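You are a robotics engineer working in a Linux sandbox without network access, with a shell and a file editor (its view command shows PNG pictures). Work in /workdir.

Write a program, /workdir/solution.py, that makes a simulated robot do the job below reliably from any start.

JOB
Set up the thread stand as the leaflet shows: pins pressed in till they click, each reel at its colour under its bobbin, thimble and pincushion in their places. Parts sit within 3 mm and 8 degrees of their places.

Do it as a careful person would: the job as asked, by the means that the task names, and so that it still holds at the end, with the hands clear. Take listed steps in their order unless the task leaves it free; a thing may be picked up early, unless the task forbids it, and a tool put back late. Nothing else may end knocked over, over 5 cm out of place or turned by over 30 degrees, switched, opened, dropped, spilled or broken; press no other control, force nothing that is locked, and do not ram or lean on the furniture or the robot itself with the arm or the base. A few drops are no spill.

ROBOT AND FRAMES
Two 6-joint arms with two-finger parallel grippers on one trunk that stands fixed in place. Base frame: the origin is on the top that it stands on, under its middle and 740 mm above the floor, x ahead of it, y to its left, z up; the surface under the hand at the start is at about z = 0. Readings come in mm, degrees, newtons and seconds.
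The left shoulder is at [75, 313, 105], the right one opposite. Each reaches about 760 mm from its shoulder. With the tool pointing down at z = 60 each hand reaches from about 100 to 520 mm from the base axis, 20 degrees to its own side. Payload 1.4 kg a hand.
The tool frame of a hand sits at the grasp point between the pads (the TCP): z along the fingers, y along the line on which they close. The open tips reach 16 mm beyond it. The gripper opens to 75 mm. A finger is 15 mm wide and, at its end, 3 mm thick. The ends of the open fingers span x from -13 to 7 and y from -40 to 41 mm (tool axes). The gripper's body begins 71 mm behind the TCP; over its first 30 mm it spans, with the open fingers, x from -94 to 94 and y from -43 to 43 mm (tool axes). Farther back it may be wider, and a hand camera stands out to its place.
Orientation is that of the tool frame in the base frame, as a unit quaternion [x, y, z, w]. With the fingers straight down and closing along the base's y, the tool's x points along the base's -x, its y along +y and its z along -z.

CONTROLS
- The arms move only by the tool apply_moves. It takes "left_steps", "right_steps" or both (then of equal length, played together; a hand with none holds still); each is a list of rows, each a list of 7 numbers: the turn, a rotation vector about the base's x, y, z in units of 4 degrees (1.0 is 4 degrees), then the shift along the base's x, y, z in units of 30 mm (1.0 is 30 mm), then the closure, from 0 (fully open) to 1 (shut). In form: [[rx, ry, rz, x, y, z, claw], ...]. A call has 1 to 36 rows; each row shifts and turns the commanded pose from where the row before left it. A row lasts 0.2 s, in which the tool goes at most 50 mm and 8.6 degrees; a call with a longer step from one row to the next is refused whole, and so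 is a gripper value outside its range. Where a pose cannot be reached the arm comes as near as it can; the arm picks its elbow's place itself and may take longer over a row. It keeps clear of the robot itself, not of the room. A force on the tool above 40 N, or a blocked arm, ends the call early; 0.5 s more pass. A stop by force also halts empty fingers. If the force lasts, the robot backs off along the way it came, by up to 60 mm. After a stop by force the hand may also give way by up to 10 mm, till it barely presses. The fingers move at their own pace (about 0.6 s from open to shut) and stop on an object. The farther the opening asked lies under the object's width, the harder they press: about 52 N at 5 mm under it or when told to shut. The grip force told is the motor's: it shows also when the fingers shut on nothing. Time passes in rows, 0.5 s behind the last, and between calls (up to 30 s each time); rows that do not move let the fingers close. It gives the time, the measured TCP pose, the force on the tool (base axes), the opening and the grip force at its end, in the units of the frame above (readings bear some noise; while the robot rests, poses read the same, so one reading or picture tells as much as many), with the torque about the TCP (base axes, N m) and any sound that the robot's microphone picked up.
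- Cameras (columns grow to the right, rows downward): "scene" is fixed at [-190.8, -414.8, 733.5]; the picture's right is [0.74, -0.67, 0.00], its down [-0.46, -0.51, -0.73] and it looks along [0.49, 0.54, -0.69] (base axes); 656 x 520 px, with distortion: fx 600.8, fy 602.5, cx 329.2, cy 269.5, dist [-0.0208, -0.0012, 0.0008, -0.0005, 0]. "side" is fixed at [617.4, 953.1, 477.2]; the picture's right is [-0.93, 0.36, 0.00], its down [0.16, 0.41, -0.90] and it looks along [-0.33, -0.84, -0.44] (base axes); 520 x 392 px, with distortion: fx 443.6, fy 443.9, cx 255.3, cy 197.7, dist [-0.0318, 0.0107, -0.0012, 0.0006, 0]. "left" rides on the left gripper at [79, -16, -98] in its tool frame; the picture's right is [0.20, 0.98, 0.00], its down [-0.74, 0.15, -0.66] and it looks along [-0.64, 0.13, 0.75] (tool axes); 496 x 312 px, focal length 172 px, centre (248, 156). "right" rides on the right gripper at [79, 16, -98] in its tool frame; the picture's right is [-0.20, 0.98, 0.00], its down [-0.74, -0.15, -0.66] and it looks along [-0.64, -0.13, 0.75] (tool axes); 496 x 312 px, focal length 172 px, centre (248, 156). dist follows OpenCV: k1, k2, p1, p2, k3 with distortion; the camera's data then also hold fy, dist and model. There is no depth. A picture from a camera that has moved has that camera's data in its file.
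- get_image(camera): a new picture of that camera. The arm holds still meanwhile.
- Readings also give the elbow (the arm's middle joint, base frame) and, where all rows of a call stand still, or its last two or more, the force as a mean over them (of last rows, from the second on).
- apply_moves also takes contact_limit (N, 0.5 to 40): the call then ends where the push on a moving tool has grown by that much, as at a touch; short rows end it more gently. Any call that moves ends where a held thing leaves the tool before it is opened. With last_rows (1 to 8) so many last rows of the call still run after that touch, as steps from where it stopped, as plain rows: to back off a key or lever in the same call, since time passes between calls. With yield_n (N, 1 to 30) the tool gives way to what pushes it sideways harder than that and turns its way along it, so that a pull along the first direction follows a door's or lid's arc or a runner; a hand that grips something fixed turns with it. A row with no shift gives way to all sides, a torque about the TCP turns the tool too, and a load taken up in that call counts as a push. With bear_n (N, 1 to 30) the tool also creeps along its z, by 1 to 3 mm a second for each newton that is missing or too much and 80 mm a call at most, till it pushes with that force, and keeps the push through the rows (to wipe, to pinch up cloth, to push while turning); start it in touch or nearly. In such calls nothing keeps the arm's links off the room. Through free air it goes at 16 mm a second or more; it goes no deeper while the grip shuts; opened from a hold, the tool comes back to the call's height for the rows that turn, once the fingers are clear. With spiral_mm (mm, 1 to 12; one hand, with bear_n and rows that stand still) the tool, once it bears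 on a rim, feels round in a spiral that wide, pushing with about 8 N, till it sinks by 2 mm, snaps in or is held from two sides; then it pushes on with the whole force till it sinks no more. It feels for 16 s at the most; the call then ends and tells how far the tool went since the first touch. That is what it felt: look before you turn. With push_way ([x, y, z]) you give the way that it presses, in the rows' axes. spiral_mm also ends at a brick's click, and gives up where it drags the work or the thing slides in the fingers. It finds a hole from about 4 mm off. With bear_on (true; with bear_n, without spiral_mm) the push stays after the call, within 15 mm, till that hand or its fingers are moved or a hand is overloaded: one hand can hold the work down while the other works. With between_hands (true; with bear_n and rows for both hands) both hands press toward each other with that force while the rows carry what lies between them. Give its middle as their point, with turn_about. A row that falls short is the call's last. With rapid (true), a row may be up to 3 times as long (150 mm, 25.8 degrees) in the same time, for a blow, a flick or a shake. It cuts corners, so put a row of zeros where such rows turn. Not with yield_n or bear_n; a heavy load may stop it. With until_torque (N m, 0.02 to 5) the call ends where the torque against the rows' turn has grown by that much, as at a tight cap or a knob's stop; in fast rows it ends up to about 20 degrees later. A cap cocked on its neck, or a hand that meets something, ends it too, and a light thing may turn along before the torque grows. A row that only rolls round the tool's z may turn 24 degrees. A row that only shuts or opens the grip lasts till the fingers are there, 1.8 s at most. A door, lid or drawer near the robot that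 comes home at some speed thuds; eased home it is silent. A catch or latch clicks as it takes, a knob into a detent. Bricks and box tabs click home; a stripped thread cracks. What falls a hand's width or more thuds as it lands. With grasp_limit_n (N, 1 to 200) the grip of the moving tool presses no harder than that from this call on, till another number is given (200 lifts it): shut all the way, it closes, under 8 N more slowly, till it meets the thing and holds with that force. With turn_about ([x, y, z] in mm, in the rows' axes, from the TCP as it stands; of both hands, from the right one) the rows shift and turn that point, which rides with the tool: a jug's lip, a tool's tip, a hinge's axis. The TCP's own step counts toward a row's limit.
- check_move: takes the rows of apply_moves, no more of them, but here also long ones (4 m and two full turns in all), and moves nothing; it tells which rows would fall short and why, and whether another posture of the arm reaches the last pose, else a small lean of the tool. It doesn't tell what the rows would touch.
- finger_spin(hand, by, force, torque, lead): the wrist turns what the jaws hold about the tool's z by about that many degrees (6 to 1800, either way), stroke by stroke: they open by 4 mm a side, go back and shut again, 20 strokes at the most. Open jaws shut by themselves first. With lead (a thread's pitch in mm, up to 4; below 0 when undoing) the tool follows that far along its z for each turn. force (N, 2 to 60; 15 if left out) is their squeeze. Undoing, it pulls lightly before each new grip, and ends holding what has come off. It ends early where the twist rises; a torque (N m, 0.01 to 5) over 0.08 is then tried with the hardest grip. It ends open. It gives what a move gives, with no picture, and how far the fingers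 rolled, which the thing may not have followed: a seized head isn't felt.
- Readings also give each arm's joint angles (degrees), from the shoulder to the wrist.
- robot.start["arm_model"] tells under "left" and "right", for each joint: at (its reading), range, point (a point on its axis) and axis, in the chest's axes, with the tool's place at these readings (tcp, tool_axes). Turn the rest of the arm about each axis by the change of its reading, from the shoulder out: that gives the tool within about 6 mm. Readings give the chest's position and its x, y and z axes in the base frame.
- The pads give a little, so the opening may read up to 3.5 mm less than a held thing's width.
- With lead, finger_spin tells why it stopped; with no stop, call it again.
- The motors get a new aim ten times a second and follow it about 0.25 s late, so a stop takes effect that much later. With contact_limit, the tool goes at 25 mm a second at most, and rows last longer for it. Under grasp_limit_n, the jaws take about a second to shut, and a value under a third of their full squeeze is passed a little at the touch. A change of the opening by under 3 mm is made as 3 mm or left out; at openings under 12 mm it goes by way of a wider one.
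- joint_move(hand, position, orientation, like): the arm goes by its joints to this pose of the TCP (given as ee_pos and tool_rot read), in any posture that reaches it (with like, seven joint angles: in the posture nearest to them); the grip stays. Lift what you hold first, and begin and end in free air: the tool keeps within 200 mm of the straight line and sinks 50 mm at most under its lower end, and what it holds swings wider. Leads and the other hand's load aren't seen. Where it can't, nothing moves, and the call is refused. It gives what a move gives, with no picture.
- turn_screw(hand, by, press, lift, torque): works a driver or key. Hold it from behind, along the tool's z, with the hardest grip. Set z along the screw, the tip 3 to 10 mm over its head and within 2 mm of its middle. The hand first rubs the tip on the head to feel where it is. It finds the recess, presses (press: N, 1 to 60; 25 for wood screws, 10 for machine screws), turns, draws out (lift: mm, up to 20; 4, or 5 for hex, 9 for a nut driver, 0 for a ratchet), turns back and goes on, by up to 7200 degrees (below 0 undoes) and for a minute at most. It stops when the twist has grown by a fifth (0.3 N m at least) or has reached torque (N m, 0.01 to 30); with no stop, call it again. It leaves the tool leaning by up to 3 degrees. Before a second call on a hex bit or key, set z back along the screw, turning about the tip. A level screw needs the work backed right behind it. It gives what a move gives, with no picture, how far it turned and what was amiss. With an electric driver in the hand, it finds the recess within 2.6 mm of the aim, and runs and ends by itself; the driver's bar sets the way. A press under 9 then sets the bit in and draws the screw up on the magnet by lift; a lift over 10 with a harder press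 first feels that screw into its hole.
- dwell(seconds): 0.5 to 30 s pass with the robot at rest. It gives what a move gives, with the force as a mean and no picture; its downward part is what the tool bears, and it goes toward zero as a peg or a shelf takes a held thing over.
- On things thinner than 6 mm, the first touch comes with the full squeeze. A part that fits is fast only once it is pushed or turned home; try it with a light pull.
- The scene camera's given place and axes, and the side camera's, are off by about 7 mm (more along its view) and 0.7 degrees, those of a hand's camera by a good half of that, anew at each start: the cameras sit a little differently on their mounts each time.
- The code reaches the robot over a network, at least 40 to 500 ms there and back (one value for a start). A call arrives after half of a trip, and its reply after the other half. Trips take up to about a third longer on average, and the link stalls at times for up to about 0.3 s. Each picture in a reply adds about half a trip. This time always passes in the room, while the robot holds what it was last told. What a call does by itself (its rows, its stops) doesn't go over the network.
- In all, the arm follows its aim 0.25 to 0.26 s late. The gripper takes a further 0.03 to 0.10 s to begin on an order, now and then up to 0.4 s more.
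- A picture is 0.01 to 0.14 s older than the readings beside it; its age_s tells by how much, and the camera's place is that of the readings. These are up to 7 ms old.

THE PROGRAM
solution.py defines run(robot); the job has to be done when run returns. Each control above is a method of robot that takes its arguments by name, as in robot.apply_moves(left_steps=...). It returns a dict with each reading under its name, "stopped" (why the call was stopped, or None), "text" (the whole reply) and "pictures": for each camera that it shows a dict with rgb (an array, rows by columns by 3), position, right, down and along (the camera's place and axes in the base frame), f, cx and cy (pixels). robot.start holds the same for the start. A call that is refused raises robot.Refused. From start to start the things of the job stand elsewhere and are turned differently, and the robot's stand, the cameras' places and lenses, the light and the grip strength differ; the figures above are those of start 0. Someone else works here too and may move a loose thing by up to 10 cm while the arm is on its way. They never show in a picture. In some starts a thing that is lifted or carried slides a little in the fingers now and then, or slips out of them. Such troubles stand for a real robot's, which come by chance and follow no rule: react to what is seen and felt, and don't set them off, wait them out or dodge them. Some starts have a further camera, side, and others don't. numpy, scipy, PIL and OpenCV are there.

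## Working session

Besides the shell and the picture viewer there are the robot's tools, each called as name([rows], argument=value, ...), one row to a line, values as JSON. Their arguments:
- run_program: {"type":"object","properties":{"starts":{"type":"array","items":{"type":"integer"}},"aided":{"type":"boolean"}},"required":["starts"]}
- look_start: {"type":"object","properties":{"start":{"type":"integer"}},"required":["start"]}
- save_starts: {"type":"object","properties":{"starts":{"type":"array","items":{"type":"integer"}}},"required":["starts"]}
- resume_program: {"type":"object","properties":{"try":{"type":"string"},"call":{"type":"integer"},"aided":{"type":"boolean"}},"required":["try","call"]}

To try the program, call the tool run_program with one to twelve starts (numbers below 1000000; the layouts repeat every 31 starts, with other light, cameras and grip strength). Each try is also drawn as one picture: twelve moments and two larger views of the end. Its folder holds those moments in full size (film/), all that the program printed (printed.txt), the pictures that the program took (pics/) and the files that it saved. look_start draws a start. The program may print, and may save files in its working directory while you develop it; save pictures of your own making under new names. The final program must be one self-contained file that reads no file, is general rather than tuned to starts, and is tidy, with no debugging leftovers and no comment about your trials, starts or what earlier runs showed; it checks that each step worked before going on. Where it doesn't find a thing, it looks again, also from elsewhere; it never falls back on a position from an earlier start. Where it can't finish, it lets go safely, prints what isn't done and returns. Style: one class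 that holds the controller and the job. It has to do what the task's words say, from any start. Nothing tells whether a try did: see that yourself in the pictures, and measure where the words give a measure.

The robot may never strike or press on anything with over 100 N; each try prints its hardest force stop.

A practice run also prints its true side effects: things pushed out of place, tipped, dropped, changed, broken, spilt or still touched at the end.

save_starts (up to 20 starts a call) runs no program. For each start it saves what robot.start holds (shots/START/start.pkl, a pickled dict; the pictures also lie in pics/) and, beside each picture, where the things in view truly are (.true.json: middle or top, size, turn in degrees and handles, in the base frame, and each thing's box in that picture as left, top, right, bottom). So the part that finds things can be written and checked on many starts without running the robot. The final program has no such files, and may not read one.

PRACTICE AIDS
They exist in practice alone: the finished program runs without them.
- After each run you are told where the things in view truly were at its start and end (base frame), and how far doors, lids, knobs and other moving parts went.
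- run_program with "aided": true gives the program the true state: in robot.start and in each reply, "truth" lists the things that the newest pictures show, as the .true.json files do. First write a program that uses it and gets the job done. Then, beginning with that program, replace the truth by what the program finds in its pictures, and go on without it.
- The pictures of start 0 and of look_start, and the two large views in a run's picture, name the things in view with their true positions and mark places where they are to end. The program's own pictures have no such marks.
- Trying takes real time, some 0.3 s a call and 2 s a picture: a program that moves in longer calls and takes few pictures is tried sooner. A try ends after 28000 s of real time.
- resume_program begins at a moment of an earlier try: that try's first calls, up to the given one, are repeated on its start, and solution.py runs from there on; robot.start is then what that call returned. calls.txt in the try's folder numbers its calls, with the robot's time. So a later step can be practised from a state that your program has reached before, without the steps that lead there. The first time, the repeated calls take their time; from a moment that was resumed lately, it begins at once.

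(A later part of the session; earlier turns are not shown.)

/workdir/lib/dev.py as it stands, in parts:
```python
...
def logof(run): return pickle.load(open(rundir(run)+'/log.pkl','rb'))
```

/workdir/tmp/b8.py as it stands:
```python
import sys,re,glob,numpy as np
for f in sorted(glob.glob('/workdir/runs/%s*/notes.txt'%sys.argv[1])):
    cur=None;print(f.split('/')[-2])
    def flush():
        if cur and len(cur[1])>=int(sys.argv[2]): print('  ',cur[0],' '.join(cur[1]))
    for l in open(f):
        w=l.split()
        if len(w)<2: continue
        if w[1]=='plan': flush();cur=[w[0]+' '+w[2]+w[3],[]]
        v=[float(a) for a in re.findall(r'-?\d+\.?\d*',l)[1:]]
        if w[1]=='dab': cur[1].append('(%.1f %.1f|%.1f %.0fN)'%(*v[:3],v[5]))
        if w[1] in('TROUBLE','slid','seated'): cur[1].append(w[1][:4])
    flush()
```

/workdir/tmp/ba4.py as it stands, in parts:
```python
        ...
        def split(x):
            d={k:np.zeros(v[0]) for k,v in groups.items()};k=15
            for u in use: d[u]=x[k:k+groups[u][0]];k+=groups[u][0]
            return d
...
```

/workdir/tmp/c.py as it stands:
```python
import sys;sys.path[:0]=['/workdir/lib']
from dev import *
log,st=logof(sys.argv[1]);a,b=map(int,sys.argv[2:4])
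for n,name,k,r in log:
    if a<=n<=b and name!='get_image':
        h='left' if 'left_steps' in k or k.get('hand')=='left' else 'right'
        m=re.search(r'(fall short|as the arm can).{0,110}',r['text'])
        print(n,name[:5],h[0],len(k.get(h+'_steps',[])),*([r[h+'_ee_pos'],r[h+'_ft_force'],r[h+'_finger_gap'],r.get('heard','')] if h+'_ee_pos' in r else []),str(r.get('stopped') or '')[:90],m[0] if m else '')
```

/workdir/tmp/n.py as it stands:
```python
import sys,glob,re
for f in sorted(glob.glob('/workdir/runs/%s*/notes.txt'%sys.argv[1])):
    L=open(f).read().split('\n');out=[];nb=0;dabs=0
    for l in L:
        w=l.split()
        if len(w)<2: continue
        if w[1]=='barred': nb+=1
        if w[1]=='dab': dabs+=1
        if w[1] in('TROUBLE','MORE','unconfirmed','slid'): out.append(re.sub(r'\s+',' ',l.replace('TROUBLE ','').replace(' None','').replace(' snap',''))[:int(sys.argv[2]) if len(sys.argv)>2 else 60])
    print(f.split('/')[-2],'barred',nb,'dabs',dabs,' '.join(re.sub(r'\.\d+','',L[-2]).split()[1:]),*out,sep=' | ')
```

run_program(starts=[104,101,98,106,107,108], aided=true)

```text
start 104: the program ran to its end; ended at 1314 s after 742 calls; force stops 0; side effects: none; picture: runs/030_start104/film.png
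truly, at the start (base frame, mm): thread stand middle [340.0, 235.0, 24.0], turned -174.0 degrees; red cotton reel middle [450.0, 562.0, 21.0], turned 126.0 degrees; red wound bobbin middle [223.0, 40.0, 6.0], turned -168.0 degrees; yellow cotton reel middle [158.0, 414.0, 21.0], turned -107.0 degrees; yellow wound bobbin middle [305.0, -162.0, 6.0], turned -137.0 degrees; green cotton reel middle [341.0, 578.0, 21.0], turned 0.0 degrees; green wound bobbin middle [108.0, 164.0, 6.0], turned -128.0 degrees; blue cotton reel middle [366.0, 425.0, 21.0], turned 177.0 degrees; blue wound bobbin middle [166.0, 33.0, 6.0], turned -80.0 degrees; purple cotton reel middle [471.0, 446.0, 21.0], turned -42.0 degrees; purple wound bobbin middle [71.0, 26.0, 6.0], turned -33.0 degrees; pink cotton reel middle [170.0, 655.0, 21.0], turned -116.0 degrees; pink wound bobbin middle [285.0, 14.0, 6.0], turned 69.0 degrees; steel thimble middle [205.0, 488.0, 11.0], turned 138.0 degrees; red pincushion middle [93.0, 439.0, 19.0], turned -125.0 degrees; brass reel pin middle [370.0, 51.0, 48.0], turned -88.0 degrees
truly, at the end (base frame, mm): thread stand middle [340.0, 235.0, 24.0], turned -174.0 degrees; red cotton reel middle [441.0, 279.0, 47.0], turned 149.0 degrees; red wound bobbin middle [441.0, 279.0, 74.0], turned -108.0 degrees; yellow cotton reel middle [376.0, 274.0, 47.0], turned -128.0 degrees; yellow wound bobbin middle [375.0, 273.0, 74.0], turned -77.0 degrees; green cotton reel middle [310.0, 265.0, 47.0], turned 6.0 degrees; green wound bobbin middle [310.0, 265.0, 74.0], turned -99.0 degrees; blue cotton reel middle [449.0, 207.0, 71.0], turned 139.0 degrees; blue wound bobbin middle [448.0, 207.0, 98.0], turned -29.0 degrees; purple cotton reel middle [384.0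, 199.0, 71.0], turned -81.0 degrees; purple wound bobbin middle [385.0, 198.0, 98.0], turned 12.0 degrees; pink cotton reel middle [320.0, 191.0, 71.0], turned 162.0 degrees; pink wound bobbin middle [318.0, 192.0, 98.0], turned 102.0 degrees; steel thimble middle [239.0, 262.0, 35.0], turned 85.0 degrees; red pincushion middle [248.0, 188.0, 57.0], turned 76.0 degrees; brass reel pin middle [319.0, 192.0, 74.0], turned -71.0 degrees

start 101: the program ran to its end; ended at 1255 s after 729 calls; force stops 0; side effects: none; picture: runs/030_start101/film.png
truly, at the start (base frame, mm): thread stand middle [332.0, 60.0, 24.0], turned -1.0 degrees; red cotton reel middle [451.0, 357.0, 21.0], turned -176.0 degrees; red wound bobbin middle [60.0, -162.0, 6.0], turned -168.0 degrees; yellow cotton reel middle [386.0, 387.0, 21.0], turned 63.0 degrees; yellow wound bobbin middle [322.0, -319.0, 6.0], turned -84.0 degrees; green cotton reel middle [547.0, 443.0, 21.0], turned -112.0 degrees; green wound bobbin middle [160.0, -42.0, 6.0], turned -10.0 degrees; blue cotton reel middle [256.0, 187.0, 21.0], turned 102.0 degrees; blue wound bobbin middle [146.0, -107.0, 6.0], turned -37.0 degrees; purple cotton reel middle [349.0, 226.0, 21.0], turned 167.0 degrees; purple wound bobbin middle [123.0, -228.0, 6.0], turned -20.0 degrees; pink cotton reel middle [248.0, 430.0, 21.0], turned -105.0 degrees; pink wound bobbin middle [309.0, -64.0, 6.0], turned -153.0 degrees; steel thimble middle [300.0, 250.0, 11.0], turned -121.0 degrees; red pincushion middle [253.0, 363.0, 19.0], turned -92.0 degrees; brass reel pin middle [342.0, -132.0, 48.0], turned -102.0 degrees
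truly, at the end (base frame, mm): thread stand middle [332.0, 60.0, 24.0], turned -1.0 degrees; red cotton reel middle [226.0, 29.0, 47.0], turned 117.0 degrees; red wound bobbin middle [225.0, 28.0, 74.0], turned -85.0 degrees; yellow cotton reel middle [292.0, 28.0, 47.0], turned -5.0 degrees; yellow wound bobbin middle [292.0, 27.0, 74.0], turned -26.0 degrees; green cotton reel middle [355.0, 27.0, 47.0], turned -171.0 degrees; green wound bobbin middle [355.0, 27.0, 74.0], turned 26.0 degrees; blue cotton reel middle [227.0, 102.0, 71.0], turned 51.0 degrees; blue wound bobbin middle [225.0, 102.0, 98.0], turned -7.0 degrees; purple cotton reel middle [293.0, 102.0, 71.0], turned 137.0 degrees; purple wound bobbin middle [293.0, 102.0, 98.0], turned -78.0 degrees; pink cotton reel middle [356.0, 100.0, 71.0], turned 145.0 degrees; pink wound bobbin middle [356.0, 101.0, 98.0], turned -129.0 degrees; steel thimble middle [428.0, 22.0, 35.0], turned -143.0 degrees; red pincushion middle [429.0, 95.0, 57.0], turned -159.0 degrees; brass reel pin middle [357.0, 100.0, 74.0], turned -80.0 degrees

start 98: the program ran to its end; ended at 3103 s after 2118 calls; force stops 0; side effects: none; picture: runs/030_start98/film.png
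truly, at the start (base frame, mm): thread stand middle [364.0, 127.0, 24.0], turned -43.0 degrees; red cotton reel middle [662.0, 195.0, 21.0], turned -28.0 degrees; red wound bobbin middle [-94.0, 15.0, 6.0], turned 125.0 degrees; yellow cotton reel middle [619.0, 282.0, 21.0], turned -14.0 degrees; yellow wound bobbin middle [28.0, -73.0, 6.0], turned 91.0 degrees; green cotton reel middle [706.0, 316.0, 21.0], turned -19.0 degrees; green wound bobbin middle [136.0, 245.0, 6.0], turned 179.0 degrees; blue cotton reel middle [513.0, 217.0, 21.0], turned -101.0 degrees; blue wound bobbin middle [131.0, -38.0, 6.0], turned -152.0 degrees; purple cotton reel middle [601.0, 221.0, 21.0], turned -63.0 degrees; purple wound bobbin middle [175.0, 114.0, 6.0], turned -143.0 degrees; pink cotton reel middle [650.0, 454.0, 21.0], turned 161.0 degrees; pink wound bobbin middle [141.0, 86.0, 6.0], turned -109.0 degrees; steel thimble middle [468.0, 265.0, 11.0], turned 14.0 degrees; red pincushion middle [467.0, 454.0, 19.0], turned -107.0 degrees; brass reel pin middle [296.0, 0.0, 48.0], turned -143.0 degrees
truly, at the end (base frame, mm): thread stand middle [364.0, 127.0, 24.0], turned -43.0 degrees; red cotton reel middle [265.0, 176.0, 47.0], turned -44.0 degrees; red wound bobbin middle [265.0, 175.0, 74.0], turned -163.0 degrees; yellow cotton reel middle [312.0, 130.0, 47.0], turned -52.0 degrees; yellow wound bobbin middle [312.0, 132.0, 74.0], turned 39.0 degrees; green cotton reel middle [360.0, 88.0, 48.0], turned -71.0 degrees; green wound bobbin middle [353.0, 79.0, 75.0], turned 103.0 degrees; blue cotton reel middle [314.0, 230.0, 71.0], turned -109.0 degrees; blue wound bobbin middle [315.0, 230.0, 98.0], turned -85.0 degrees; purple cotton reel middle [363.0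, 184.0, 71.0], turned -79.0 degrees; purple wound bobbin middle [362.0, 183.0, 98.0], turned -106.0 degrees; pink cotton reel middle [409.0, 140.0, 71.0], turned 122.0 degrees; pink wound bobbin middle [409.0, 141.0, 98.0], turned -62.0 degrees; steel thimble middle [410.0, 33.0, 35.0], turned -17.0 degrees; red pincushion middle [461.0, 88.0, 57.0], turned -149.0 degrees; brass reel pin middle [362.0, 184.0, 74.0], turned -114.0 degrees

start 106: the program ran to its end; ended at 1440 s after 659 calls; force stops 0; side effects: none; picture: runs/030_start106/film.png
truly, at the start (base frame, mm): thread stand middle [276.0, 126.0, 24.0], turned 82.0 degrees; red cotton reel middle [369.0, 416.0, 21.0], turned -74.0 degrees; red wound bobbin middle [93.0, -127.0, 6.0], turned -11.0 degrees; yellow cotton reel middle [347.0, 365.0, 21.0], turned -168.0 degrees; yellow wound bobbin middle [144.0, -224.0, 6.0], turned -159.0 degrees; green cotton reel middle [456.0, 503.0, 21.0], turned 169.0 degrees; green wound bobbin middle [101.0, 38.0, 6.0], turned -56.0 degrees; blue cotton reel middle [146.0, 271.0, 21.0], turned 93.0 degrees; blue wound bobbin middle [249.0, -130.0, 6.0], turned -111.0 degrees; purple cotton reel middle [455.0, 294.0, 21.0], turned -13.0 degrees; purple wound bobbin middle [87.0, -14.0, 6.0], turned 29.0 degrees; pink cotton reel middle [381.0, 496.0, 21.0], turned -174.0 degrees; pink wound bobbin middle [249.0, -75.0, 6.0], turned -112.0 degrees; steel thimble middle [274.0, 374.0, 11.0], turned -141.0 degrees; red pincushion middle [167.0, 431.0, 19.0], turned -99.0 degrees; brass reel pin middle [348.0, -77.0, 48.0], turned -80.0 degrees
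truly, at the end (base frame, mm): thread stand middle [276.0, 126.0, 24.0], turned 82.0 degrees; red cotton reel middle [295.0, 16.0, 47.0], turned -150.0 degrees; red wound bobbin middle [295.0, 16.0, 74.0], turned -18.0 degrees; yellow cotton reel middle [305.0, 82.0, 47.0], turned 132.0 degrees; yellow wound bobbin middle [305.0, 82.0, 74.0], turned 131.0 degrees; green cotton reel middle [313.0, 146.0, 47.0], turned 111.0 degrees; green wound bobbin middle [312.0, 146.0, 74.0], turned -3.0 degrees; blue cotton reel middle [222.0, 28.0, 71.0], turned -79.0 degrees; blue wound bobbin middle [222.0, 27.0, 98.0], turned -88.0 degrees; purple cotton reel middle [231.0, 93.0, 71.0], turned -66.0 degrees; purple wound bobbin middle [230.0, 91.0, 98.0], turned -31.0 degrees; pink cotton reel middle [238.0, 156.0, 71.0], turned 118.0 degrees; pink wound bobbin middle [237.0, 156.0, 98.0], turned -97.0 degrees; steel thimble middle [328.0, 216.0, 35.0], turned -179.0 degrees; red pincushion middle [252.0, 227.0, 57.0], turned -177.0 degrees; brass reel pin middle [295.0, 17.0, 50.0], turned -50.0 degrees

start 107: the program ran to its end; ended at 1214 s after 680 calls; force stops 0; side effects: none; picture: runs/030_start107/film.png
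truly, at the start (base frame, mm): thread stand middle [256.0, 100.0, 24.0], turned 7.0 degrees; red cotton reel middle [377.0, 327.0, 21.0], turned -158.0 degrees; red wound bobbin middle [329.0, -321.0, 6.0], turned -23.0 degrees; yellow cotton reel middle [264.0, 386.0, 21.0], turned -35.0 degrees; yellow wound bobbin middle [209.0, -186.0, 6.0], turned 156.0 degrees; green cotton reel middle [486.0, 417.0, 21.0], turned 158.0 degrees; green wound bobbin middle [203.0, -38.0, 6.0], turned -12.0 degrees; blue cotton reel middle [410.0, 233.0, 21.0], turned -41.0 degrees; blue wound bobbin middle [328.0, -32.0, 6.0], turned -133.0 degrees; purple cotton reel middle [345.0, 278.0, 21.0], turned 91.0 degrees; purple wound bobbin middle [80.0, -52.0, 6.0], turned 168.0 degrees; pink cotton reel middle [292.0, 321.0, 21.0], turned -36.0 degrees; pink wound bobbin middle [265.0, -104.0, 6.0], turned 74.0 degrees; steel thimble middle [144.0, 271.0, 11.0], turned -53.0 degrees; red pincushion middle [203.0, 367.0, 19.0], turned -92.0 degrees; brass reel pin middle [400.0, -123.0, 48.0], turned -114.0 degrees
truly, at the end (base frame, mm): thread stand middle [256.0, 100.0, 24.0], turned 7.0 degrees; red cotton reel middle [157.0, 54.0, 47.0], turned 127.0 degrees; red wound bobbin middle [156.0, 54.0, 74.0], turned 79.0 degrees; yellow cotton reel middle [221.0, 62.0, 47.0], turned -118.0 degrees; yellow wound bobbin middle [220.0, 63.0, 74.0], turned -149.0 degrees; green cotton reel middle [286.0, 71.0, 47.0], turned 99.0 degrees; green wound bobbin middle [285.0, 71.0, 74.0], turned 2.0 degrees; blue cotton reel middle [148.0, 127.0, 71.0], turned -103.0 degrees; blue wound bobbin middle [148.0, 127.0, 98.0], turned -147.0 degrees; purple cotton reel middle [212.0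, 136.0, 71.0], turned 47.0 degrees; purple wound bobbin middle [212.0, 136.0, 98.0], turned -161.0 degrees; pink cotton reel middle [276.0, 144.0, 71.0], turned -80.0 degrees; pink wound bobbin middle [276.0, 145.0, 98.0], turned 102.0 degrees; steel thimble middle [357.0, 76.0, 35.0], turned 179.0 degrees; red pincushion middle [348.0, 150.0, 57.0], turned -174.0 degrees; brass reel pin middle [156.0, 54.0, 50.0], turned -64.0 degrees

start 108: the program ran to its end; ended at 1386 s after 657 calls; force stops 0; side effects: none; picture: runs/030_start108/film.png
truly, at the start (base frame, mm): thread stand middle [224.0, 28.0, 24.0], turned -12.0 degrees; red cotton reel middle [542.0, 229.0, 21.0], turned 104.0 degrees; red wound bobbin middle [154.0, -328.0, 6.0], turned 9.0 degrees; yellow cotton reel middle [257.0, 281.0, 21.0], turned -96.0 degrees; yellow wound bobbin middle [269.0, -330.0, 6.0], turned 87.0 degrees; green cotton reel middle [371.0, 320.0, 21.0], turned 6.0 degrees; green wound bobbin middle [248.0, -218.0, 6.0], turned 150.0 degrees; blue cotton reel middle [419.0, 130.0, 21.0], turned 149.0 degrees; blue wound bobbin middle [329.0, -186.0, 6.0], turned 123.0 degrees; purple cotton reel middle [345.0, 196.0, 21.0], turned 60.0 degrees; purple wound bobbin middle [306.0, -289.0, 6.0], turned -128.0 degrees; pink cotton reel middle [434.0, 298.0, 21.0], turned -5.0 degrees; pink wound bobbin middle [203.0, -126.0, 6.0], turned 78.0 degrees; steel thimble middle [296.0, 231.0, 11.0], turned -58.0 degrees; red pincushion middle [195.0, 323.0, 19.0], turned -64.0 degrees; brass reel pin middle [384.0, -234.0, 48.0], turned -80.0 degrees
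truly, at the end (base frame, mm): thread stand middle [224.0, 28.0, 24.0], turned -12.0 degrees; red cotton reel middle [114.0, 15.0, 47.0], turned 37.0 degrees; red wound bobbin middle [114.0, 17.0, 74.0], turned 66.0 degrees; yellow cotton reel middle [179.0, 3.0, 47.0], turned -164.0 degrees; yellow wound bobbin middle [179.0, 2.0, 74.0], turned 170.0 degrees; green cotton reel middle [242.0, -11.0, 47.0], turned -54.0 degrees; green wound bobbin middle [242.0, -10.0, 74.0], turned 180.0 degrees; blue cotton reel middle [128.0, 89.0, 71.0], turned 105.0 degrees; blue wound bobbin middle [129.0, 90.0, 98.0], turned -177.0 degrees; purple cotton reel middle [191.0, 75.0, 71.0], turned 20.0 degrees; purple wound bobbin middle [191.0, 75.0, 98.0], turned -55.0 degrees; pink cotton reel middle [256.0, 61.0, 71.0], turned -57.0 degrees; pink wound bobbin middle [255.0, 62.0, 98.0], turned 87.0 degrees; steel thimble middle [311.0, -28.0, 35.0], turned -97.0 degrees; red pincushion middle [325.0, 43.0, 57.0], turned -147.0 degrees; brass reel pin middle [256.0, 62.0, 73.0], turned -37.0 degrees
```

```bash
cd /workdir; python tmp/n.py 030 50 | cut -c1-700; python tmp/b8.py 030 3 | cut -c1-400; cat > tmp/b9.py <<'E'
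import sys;sys.path[:0]=['/workdir/lib','/workdir/tmp']
from dev import *
log,st=logof('030_98')
for n,name,k,r in log:
    if name=='get_image' and n>560:
        print(n,[ (t['name'],t['centre'],t.get('tilt')) for t in r['truth'] if 'green' in t['name'] or 'pin' in t['name'] and 'cush' not in t['name']]);
        if n>600:break
E
python tmp/b9.py | cut -c1-330 | tail -4
```

```text
030_start101 | barred | 4 | dabs | 21 | real 728 cpu 105 MB 232 | #453 the left arm has met something stopped in row
030_start104 | barred | 2 | dabs | 29 | real 753 cpu 98 MB 247 | #446 slid [ 3.34 0.41 37.74] [-0.15 -0. -0.99] [ 2
030_start106 | barred | 1 | dabs | 20 | real 791 cpu 117 MB 233 | #625 it is not where it was seen
030_start107 | barred | 1 | dabs | 22 | real 712 cpu 98 MB 235 | #457 the right arm has met something stopped in ro
030_start108 | barred | 0 | dabs | 22 | real 748 cpu 93 MB 233 | #494 it has been moved
030_start98 | barred | 1 | dabs | 102 | real 2203 cpu 388 MB 254 | #221 the left arm has met something stopped in row | #468 it does not go in  | #681 it does not go in  | #897 it does not go in  | #1122 it does not go in  | #1349 it does not go in  | #1574 it does not go in  | #1698 it is not where it was seen | #1702 it is not where it was seen | #1808 slid [19.73 0.04 29.64] [-0.65 -0.01 -0.76] 
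030_start101
   #390 bluereel (1.5 -1.5|65.2 8N) (-1.6 1.2|59.1 1N) seat
030_start104
   #198 pin4 (-1.4 -1.8|13.6 5N) (0.7 0.6|10.4 1N) seat
   #242 pin5 (1.2 0.3|13.3 6N) (-1.0 -0.5|9.9 2N) seat
   #433 purplereel slid (-0.1 0.0|55.3 0N) seat
   #479 redbobbin (0.8 -0.6|18.8 3N) (-1.1 0.1|18.3 4N) (1.2 1.3|18.4 3N) (0.8 -1.8|18.9 4N) (-2.1 1.3|18.4 5N) (-2.6 -3.6|19.1 2N) (-1.4 3.0|19.1 2N) (3.2 -0.2|16.4 1N) seat
030_start106
030_start107
   #109 pin2 (0.4 1.4|14.5 4N) (-0.4 0.6|10.7 4N) seat
   #253 pin6 (-0.6 2.7|14.6 1N) (-0.1 -0.2|11.0 1N) seat
030_start108
   #112 pin2 (0.2 1.3|15.2 5N) (0.4 -0.9|9.8 5N) seat
   #461 yellowbobbin (0.0 0.8|20.1 5N) (0.6 -0.1|16.3 1N) seat
030_start98
   #68 pin1 (1.3 -1.8|15.1 6N) (2.0 0.3|14.5 9N) (-0.1 0.8|10.3 4N) seat
   #282 pin4 (0.3 -2.0|12.9 2N) (-0.2 -0.3|11.3 3N) (-2.0 -0.4|4.6 -0N) (-0.4 0.6|9.1 -0N) (1.8 -0.1|9.2 -0N) (-0.1 2.6|7.8 1N) (1.2 -0.2|8.4 1N) (1.8 1.0|7.0 0N) (-2.4 1.0|8.4 0N) (-1.8 -3.6|7.8 -0N) (-1.8 -3.5|8.0 -1N) (-1.7 -0.9|8.4 -0N) TROU (0.6 -1.8|5.8 0N) (1.3 0.2|9.5 0N) (0.2 0.8|7.8 1N) (1.4 -1.2|10.6 -1N) (-0.8 -1.0|8.6 -1N) (-0.9 2.0|7.2 -0N) (0.7 0.3|7.5 -0N) (-1.5 0.1|8.2 0N) (2.4 3.
   #1762 purplereel (5.0 -1.9|63.9 5N) (1.0 0.9|56.1 1N) seat
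   #1796 pinkreel slid (-1.3 0.2|55.9 -0N) seat
   #1886 greenbobbin (0.8 1.6|21.9 1N) (0.7 2.0|21.8 2N) (2.8 0.8|21.3 3N) (0.1 0.5|21.2 1N) (0.7 -0.3|21.3 2N) (-0.6 0.7|21.4 2N) (-2.4 -3.2|16.8 1N) seat
   #1999 purplebobbin (-0.4 0.8|20.0 6N) (-0.1 -1.2|13.7 1N) seat
582 [('green cotton reel', [706.0, 316.0, 21.0], 0), ('green wound bobbin', [136.0, 245.0, 6.0], 0), ('pink cotton reel', [650.0, 454.0, 21.0], 0), ('pink wound bobbin', [141.0, 86.0, 6.0], 0), ('brass reel pin', [362.0, 185.0, 74.0], 0)]
585 [('green cotton reel', [706.0, 316.0, 21.0], 0), ('green wound bobbin', [136.0, 245.0, 6.0], 0), ('pink cotton reel', [650.0, 454.0, 21.0], 0), ('pink wound bobbin', [141.0, 86.0, 6.0], 0), ('brass reel pin', [362.0, 185.0, 74.0], 0)]
593 [('green cotton reel', [706.0, 316.0, 21.0], 0), ('green wound bobbin', [136.0, 245.0, 6.0], 0), ('pink cotton reel', [650.0, 454.0, 21.0], 0), ('pink wound bobbin', [141.0, 86.0, 6.0], 0), ('brass reel pin', [362.0, 185.0, 74.0], 0)]
607 [('green cotton reel', [706.0, 316.0, 21.0], 0), ('green wound bobbin', [136.0, 245.0, 6.0], 0), ('pink cotton reel', [650.0, 454.0, 21.0], 0), ('pink wound bobbin', [141.0, 86.0, 6.0], 0), ('brass reel pin', [362.0, 185.0, 74.0], 0)]
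```

```bash
cd /workdir && awk -F'[# ]' '($2>=205 && $2<=226) || ($2>=282 && $2<=345)' runs/030_start98/notes.txt | grep -v " load " | cut -c1-190 | head -48; python tmp/c.py 030_98 218 224 | cut -c1-220;  python tmp/c.py 030_98 305 345 | cut -c1-200 | grep -v " 2 \["; python tmp/c.py 030_101 450 456 | cut -c1-220;python tmp/c.py 030_107 455 459 | cut -c1-220
```

```text
#206 plan pin 4 0.00 left [ 0.07 -0.16 -0.98] [0. 0. 1.] 21 [214.03 -59.01   8.  ] [0. 0. 1.]
#210 take 39 0 [-0.44 -0.21  0.19]
#213 take 0 0 [-0.72 -0.69  2.02]
#216 take 0 0 [ 0.27 -0.48  0.99]
#217 shut 4.20
#219 stance 0.00 [-0.95  0.25 -0.18] [ 0.17 -0.06 -0.98]
#221 TROUBLE the left arm has met something stopped in row 9 (left hand): the held thing left the tool; the commanded pose is now the measured one snap
#282 plan pin 4 6.23 left [ 0.28 -0.65 -0.71] [0. 0. 1.] 21 [257.42  14.48   3.  ] [-0.4   0.92  0.  ]
#289 take 39 0 [-0.15 -1.39  1.24]
#291 take 0 0 [-0.25 -1.98  0.81]
#293 take 0 0 [-0.19 -1.14 -0.57]
#294 shut 3.70
#296 stance 1.30 [-0.19 -0.69  0.7 ] [-0.17 -0.68 -0.71]
#308 hover [0. 0. 0.] [ 0.56  0.21 18.88] [-0.56 -0.52 57.29] 9
#309 dab [ 0.33 -1.96 12.95] [-2.5, -1.3, 1.5]
#310 press 16 [1.49 0.26 8.34] [0.2, -0.5, 15.2] 
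#311 press 22 [0.84 0.13 6.32] [0.9, -1.5, 22.9] 
#312 press 28 [-1.98 -1.11  3.04] [-0.7, -2.7, 28.1] 
#318 hover [0.  0.4 0. ] [ 3.45  5.2  19.76] [-2.05 -4.35 57.09] 8
#322 hover [0.  0.4 0. ] [-0.73 -1.15 19.44] [ 1.41  2.53 57.22] 8
#327 hover [0.  0.4 0. ] [ 0.65  0.83 18.94] [-0.42  0.04 57.29] 9
#328 dab [-0.24 -0.28 11.28] [-0.6, 0.7, 2.8]
#329 press 16 [0.3  0.81 6.34] [0.3, -0.2, 14.9] 
#330 press 22 [-2.72 -8.99 -0.35] [-0.3, -6.0, 18.1] 
#331 press 28 [ -6.43 -11.59 -26.91] [-2.3, -7.0, 19.1] 
#337 hover [0.4 0.8 0. ] [ 3.98 -1.75 21.16] [-1.51  5.87 56.97] 9
#338 dab [-2.04 -0.36  4.59] [1.2, 0.0, -0.4]
#339 press 16 [ -3.07  16.47 -26.42] [0.2, 0.9, 10.3] 
#340 press 22 [ -2.86  17.92 -29.57] [0.2, -0.7, 22.4] 
#341 press 28 [ -3.57  19.04 -32.44] [-1.3, 0.2, 27.6] 
218 apply l 12 [206.2, -63.8, 117.4] [-0.9, 2.5, -1.3] 4.2   
220 check l 18  
221 apply l 36 [310.7, -45.7, 182.3] [0.5, -1.4, -0.2] 0.0  stopped in row 9 (left hand): the held thing left the tool; the commanded pose is now the  
222 joint l 0 [311.1, -46.8, 185.5] [0.3, 0.2, -0.2] 0.0   
223 dwell r 0 [188.8, -305.5, 193.7] [-0.8, 0.4, 0.8] 75.0   
224 apply l 3 [311.0, -46.6, 185.3] [-0.6, 1.4, -0.5] 16.1   
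309 apply l 5 [413.3, 157.2, 107.5] [-2.5, -1.3, 1.5] 3.7   
310 apply l 6 [414.3, 158.7, 103.4] [0.2, -0.5, 15.2] 3.7   
311 apply l 7 [413.6, 158.7, 101.5] [0.9, -1.5, 22.9] 3.7   
312 apply l 7 [410.5, 155.9, 98.3] [-0.7, -2.7, 28.1] 3.7   
313 apply l 6 [409.6, 152.4, 106.3] [1.1, 0.3, -0.2] 3.7   
314 apply l 4 [410.1, 149.5, 114.6] [-0.3, 0.7, -0.4] 3.7   
315 apply l 4 [413.7, 156.7, 114.3] [-1.6, 0.2, -0.4] 3.7   
319 apply l 3 [413.2, 160.2, 110.1] [-2.6, 0.3, -0.2] 3.7   
328 apply l 5 [411.6, 156.9, 105.9] [-0.6, 0.7, 2.8] 3.7   
329 apply l 6 [412.0, 157.4, 101.4] [0.3, -0.2, 14.9] 3.7   
330 apply l 7 [409.1, 147.3, 95.1] [-0.3, -6.0, 18.1] 4.0   
331 apply l 7 [405.3, 141.4, 69.6] [-2.3, -7.0, 19.1] 4.2   
332 apply l 6 [404.1, 138.3, 76.5] [0.5, 0.3, -0.9] 4.2   
333 apply l 8 [404.9, 142.8, 114.6] [0.4, -1.0, -0.2] 4.2   
334 apply l 9 [413.5, 160.8, 115.5] [-2.1, -0.4, 0.0] 4.2   
338 apply l 5 [410.8, 155.2, 100.3] [1.2, 0.0, -0.4] 4.2   
339 apply l 6 [410.8, 165.8, 70.5] [0.2, 0.9, 10.3] 4.2   
340 apply l 6 [411.2, 166.8, 67.5] [0.2, -0.7, 22.4] 4.2   
341 apply l 7 [410.6, 167.7, 64.8] [-1.3, 0.2, 27.6] 4.2   
342 apply l 6 [410.6, 166.2, 73.8] [1.2, 1.3, 0.9] 4.2   
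343 apply l 9 [407.8, 173.5, 113.7] [1.0, -0.5, -0.9] 4.2   
344 apply l 7 [412.8, 160.8, 113.6] [-0.8, -0.7, -0.1] 4.2   
450 apply l 9 [242.0, 441.6, 74.1] [0.6, -0.9, -0.6] 27.9   
452 check l 21  
453 apply l 36 [319.6, 405.0, 111.5] [-0.8, -0.6, -1.8] 0.0  stopped in row 11 (left hand): the held thing left the tool; the commanded pose is now the 
454 joint l 0 [319.6, 405.4, 111.8] [-0.4, -0.2, -0.2] 0.0   
455 dwell r 0 [203.7, -341.2, 198.1] [0.4, -0.1, 0.3] 17.1   
456 apply l 3 [319.7, 405.5, 111.7] [0.0, -0.1, -0.2] 16.1   
456 apply r 3 [323.0, -321.4, 15.8] [0.1, 0.3, 0.7] 19.8   
457 apply r 13 [321.7, -321.6, 53.9] [-0.1, -0.1, -1.9] 0.0  stopped in row 11 (right hand): the held thing left the tool; the commanded pose is now th 
458 joint r 0 [321.6, -321.9, 53.7] [-0.8, 1.0, 0.5] 0.0   
459 dwell r 0 [321.7, -322.0, 53.8] [0.0, 0.1, -0.2] 0.0   
```

```bash
cd /workdir && cat > tmp/b10.py <<'E'
import glob,re,collections,numpy as np
ok=[];bad=[];multi=[]
for f in sorted(glob.glob('/workdir/runs/0[23]*/notes.txt')):
    seq=None
    for l in open(f):
        w=l.split()
        if len(w)<2: continue
        v=[float(a) for a in re.findall(r'-?\d+\.?\d*',l)[1:]]
        if w[1]=='dab': seq=[(v[2],v[5])]
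        elif w[1]=='press': seq.append((v[3],v[6],'snap' in l))
        elif seq and len(seq)>1:
            (multi if len(seq)>2 else ok if seq[1][2] else bad).append((f[14:26],seq));seq=None
print(len(ok),len(bad),len(multi))
for n,a in (('ok',ok),('bad',bad)):
    print(n,'dab z',np.percentile([s[0][0] for _,s in a],[0,5,25,50,75,95,100]),'press z',np.percentile([s[1][0] for _,s in a],[0,5,25,50,75,95,100]).round(1),'F',np.percentile([s[1][1] for _,s in a],[0,5,50,95,100]))
for m in [m for m in multi if m[0][:12]!='030_start98/'][:20]+[m for m in multi if m[0][:12]=='030_start98/'][-2:]: print(m)
E
python tmp/b10.py
```

```text
66 70 161
ok dab z [ 8.97    9.3325  9.9475 10.395  11.15   12.3075 13.45  ] press z [-4.2 -3.2 -2.  -1.1 -0.   0.8  1.6] F [ 8.2   10.275 12.5   13.875 15.5  ]
bad dab z [ 9.19  13.372 13.75  14.17  14.85  15.491 16.67 ] press z [-0.4 10.  10.8 12.3 13.2 14.  15.1] F [11.5   14.88  17.05  18.755 19.2  ]
('020_start62/', [(10.05, 3.9), (3.37, 13.3, False), (-1.47, 20.9, True)])
('020_start67/', [(9.13, 3.9), (3.47, 12.2, False), (-1.2, 21.4, True)])
('020_start67/', [(10.91, 1.3), (2.88, 10.1, False), (-2.55, 19.8, True)])
('020_start67/', [(9.94, 1.5), (0.73, 12.1, False), (-4.56, 20.8, True)])
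('020_start67/', [(10.82, 2.3), (3.45, 11.6, False), (-1.72, 22.0, True)])
('020_start71/', [(11.3, 2.9), (4.22, 12.8, False), (-0.35, 21.5, True)])
('020_start75/', [(14.02, -0.2), (1.82, 9.9, False), (-4.16, 19.7, True)])
('020_start75/', [(10.1, 1.6), (-1.05, 12.4, False), (-8.33, 20.1, True)])
('020_start75/', [(10.2, 2.6), (2.58, 12.2, False), (-2.76, 22.4, True)])
('020_start75/', [(10.85, 1.2), (1.78, 12.6, False), (-3.59, 21.1, True)])
('020_start82/', [(9.59, 2.4), (1.88, 13.1, False), (-2.98, 21.0, True)])
('020_start82/', [(9.38, 3.8), (2.68, 12.9, False), (-1.73, 21.0, True)])
('020_start82/', [(10.29, 3.6), (4.65, 11.5, False), (-0.25, 18.8, True)])
('020_start82/', [(11.11, 1.4), (3.73, 11.7, False), (-0.82, 18.5, True)])
('020_start82/', [(11.06, -0.9), (-0.35, 12.9, False), (-7.42, 21.7, True)])
('020_start87/', [(10.9, 1.8), (2.34, 11.7, False), (-3.69, 20.4, True)])
('020_start87/', [(9.87, 3.6), (2.14, 12.3, False), (-4.3, 18.7, True)])
('020_start87/', [(10.18, 3.1), (3.68, 12.1, False), (-1.9, 18.6, True)])
('020_start87/', [(11.84, 0.3), (-0.44, 11.3, False), (-7.86, 20.3, True)])
('020_start87/', [(11.72, 0.9), (1.22, 11.7, False), (-6.04, 20.8, True)])
('030_start98/', [(10.18, -1.0), (-24.72, 10.1, False), (-28.21, 22.7, False), (-33.69, 26.0, False)])
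('030_start98/', [(9.85, 2.1), (-1.03, 13.4, False), (-7.51, 20.4, True)])
```

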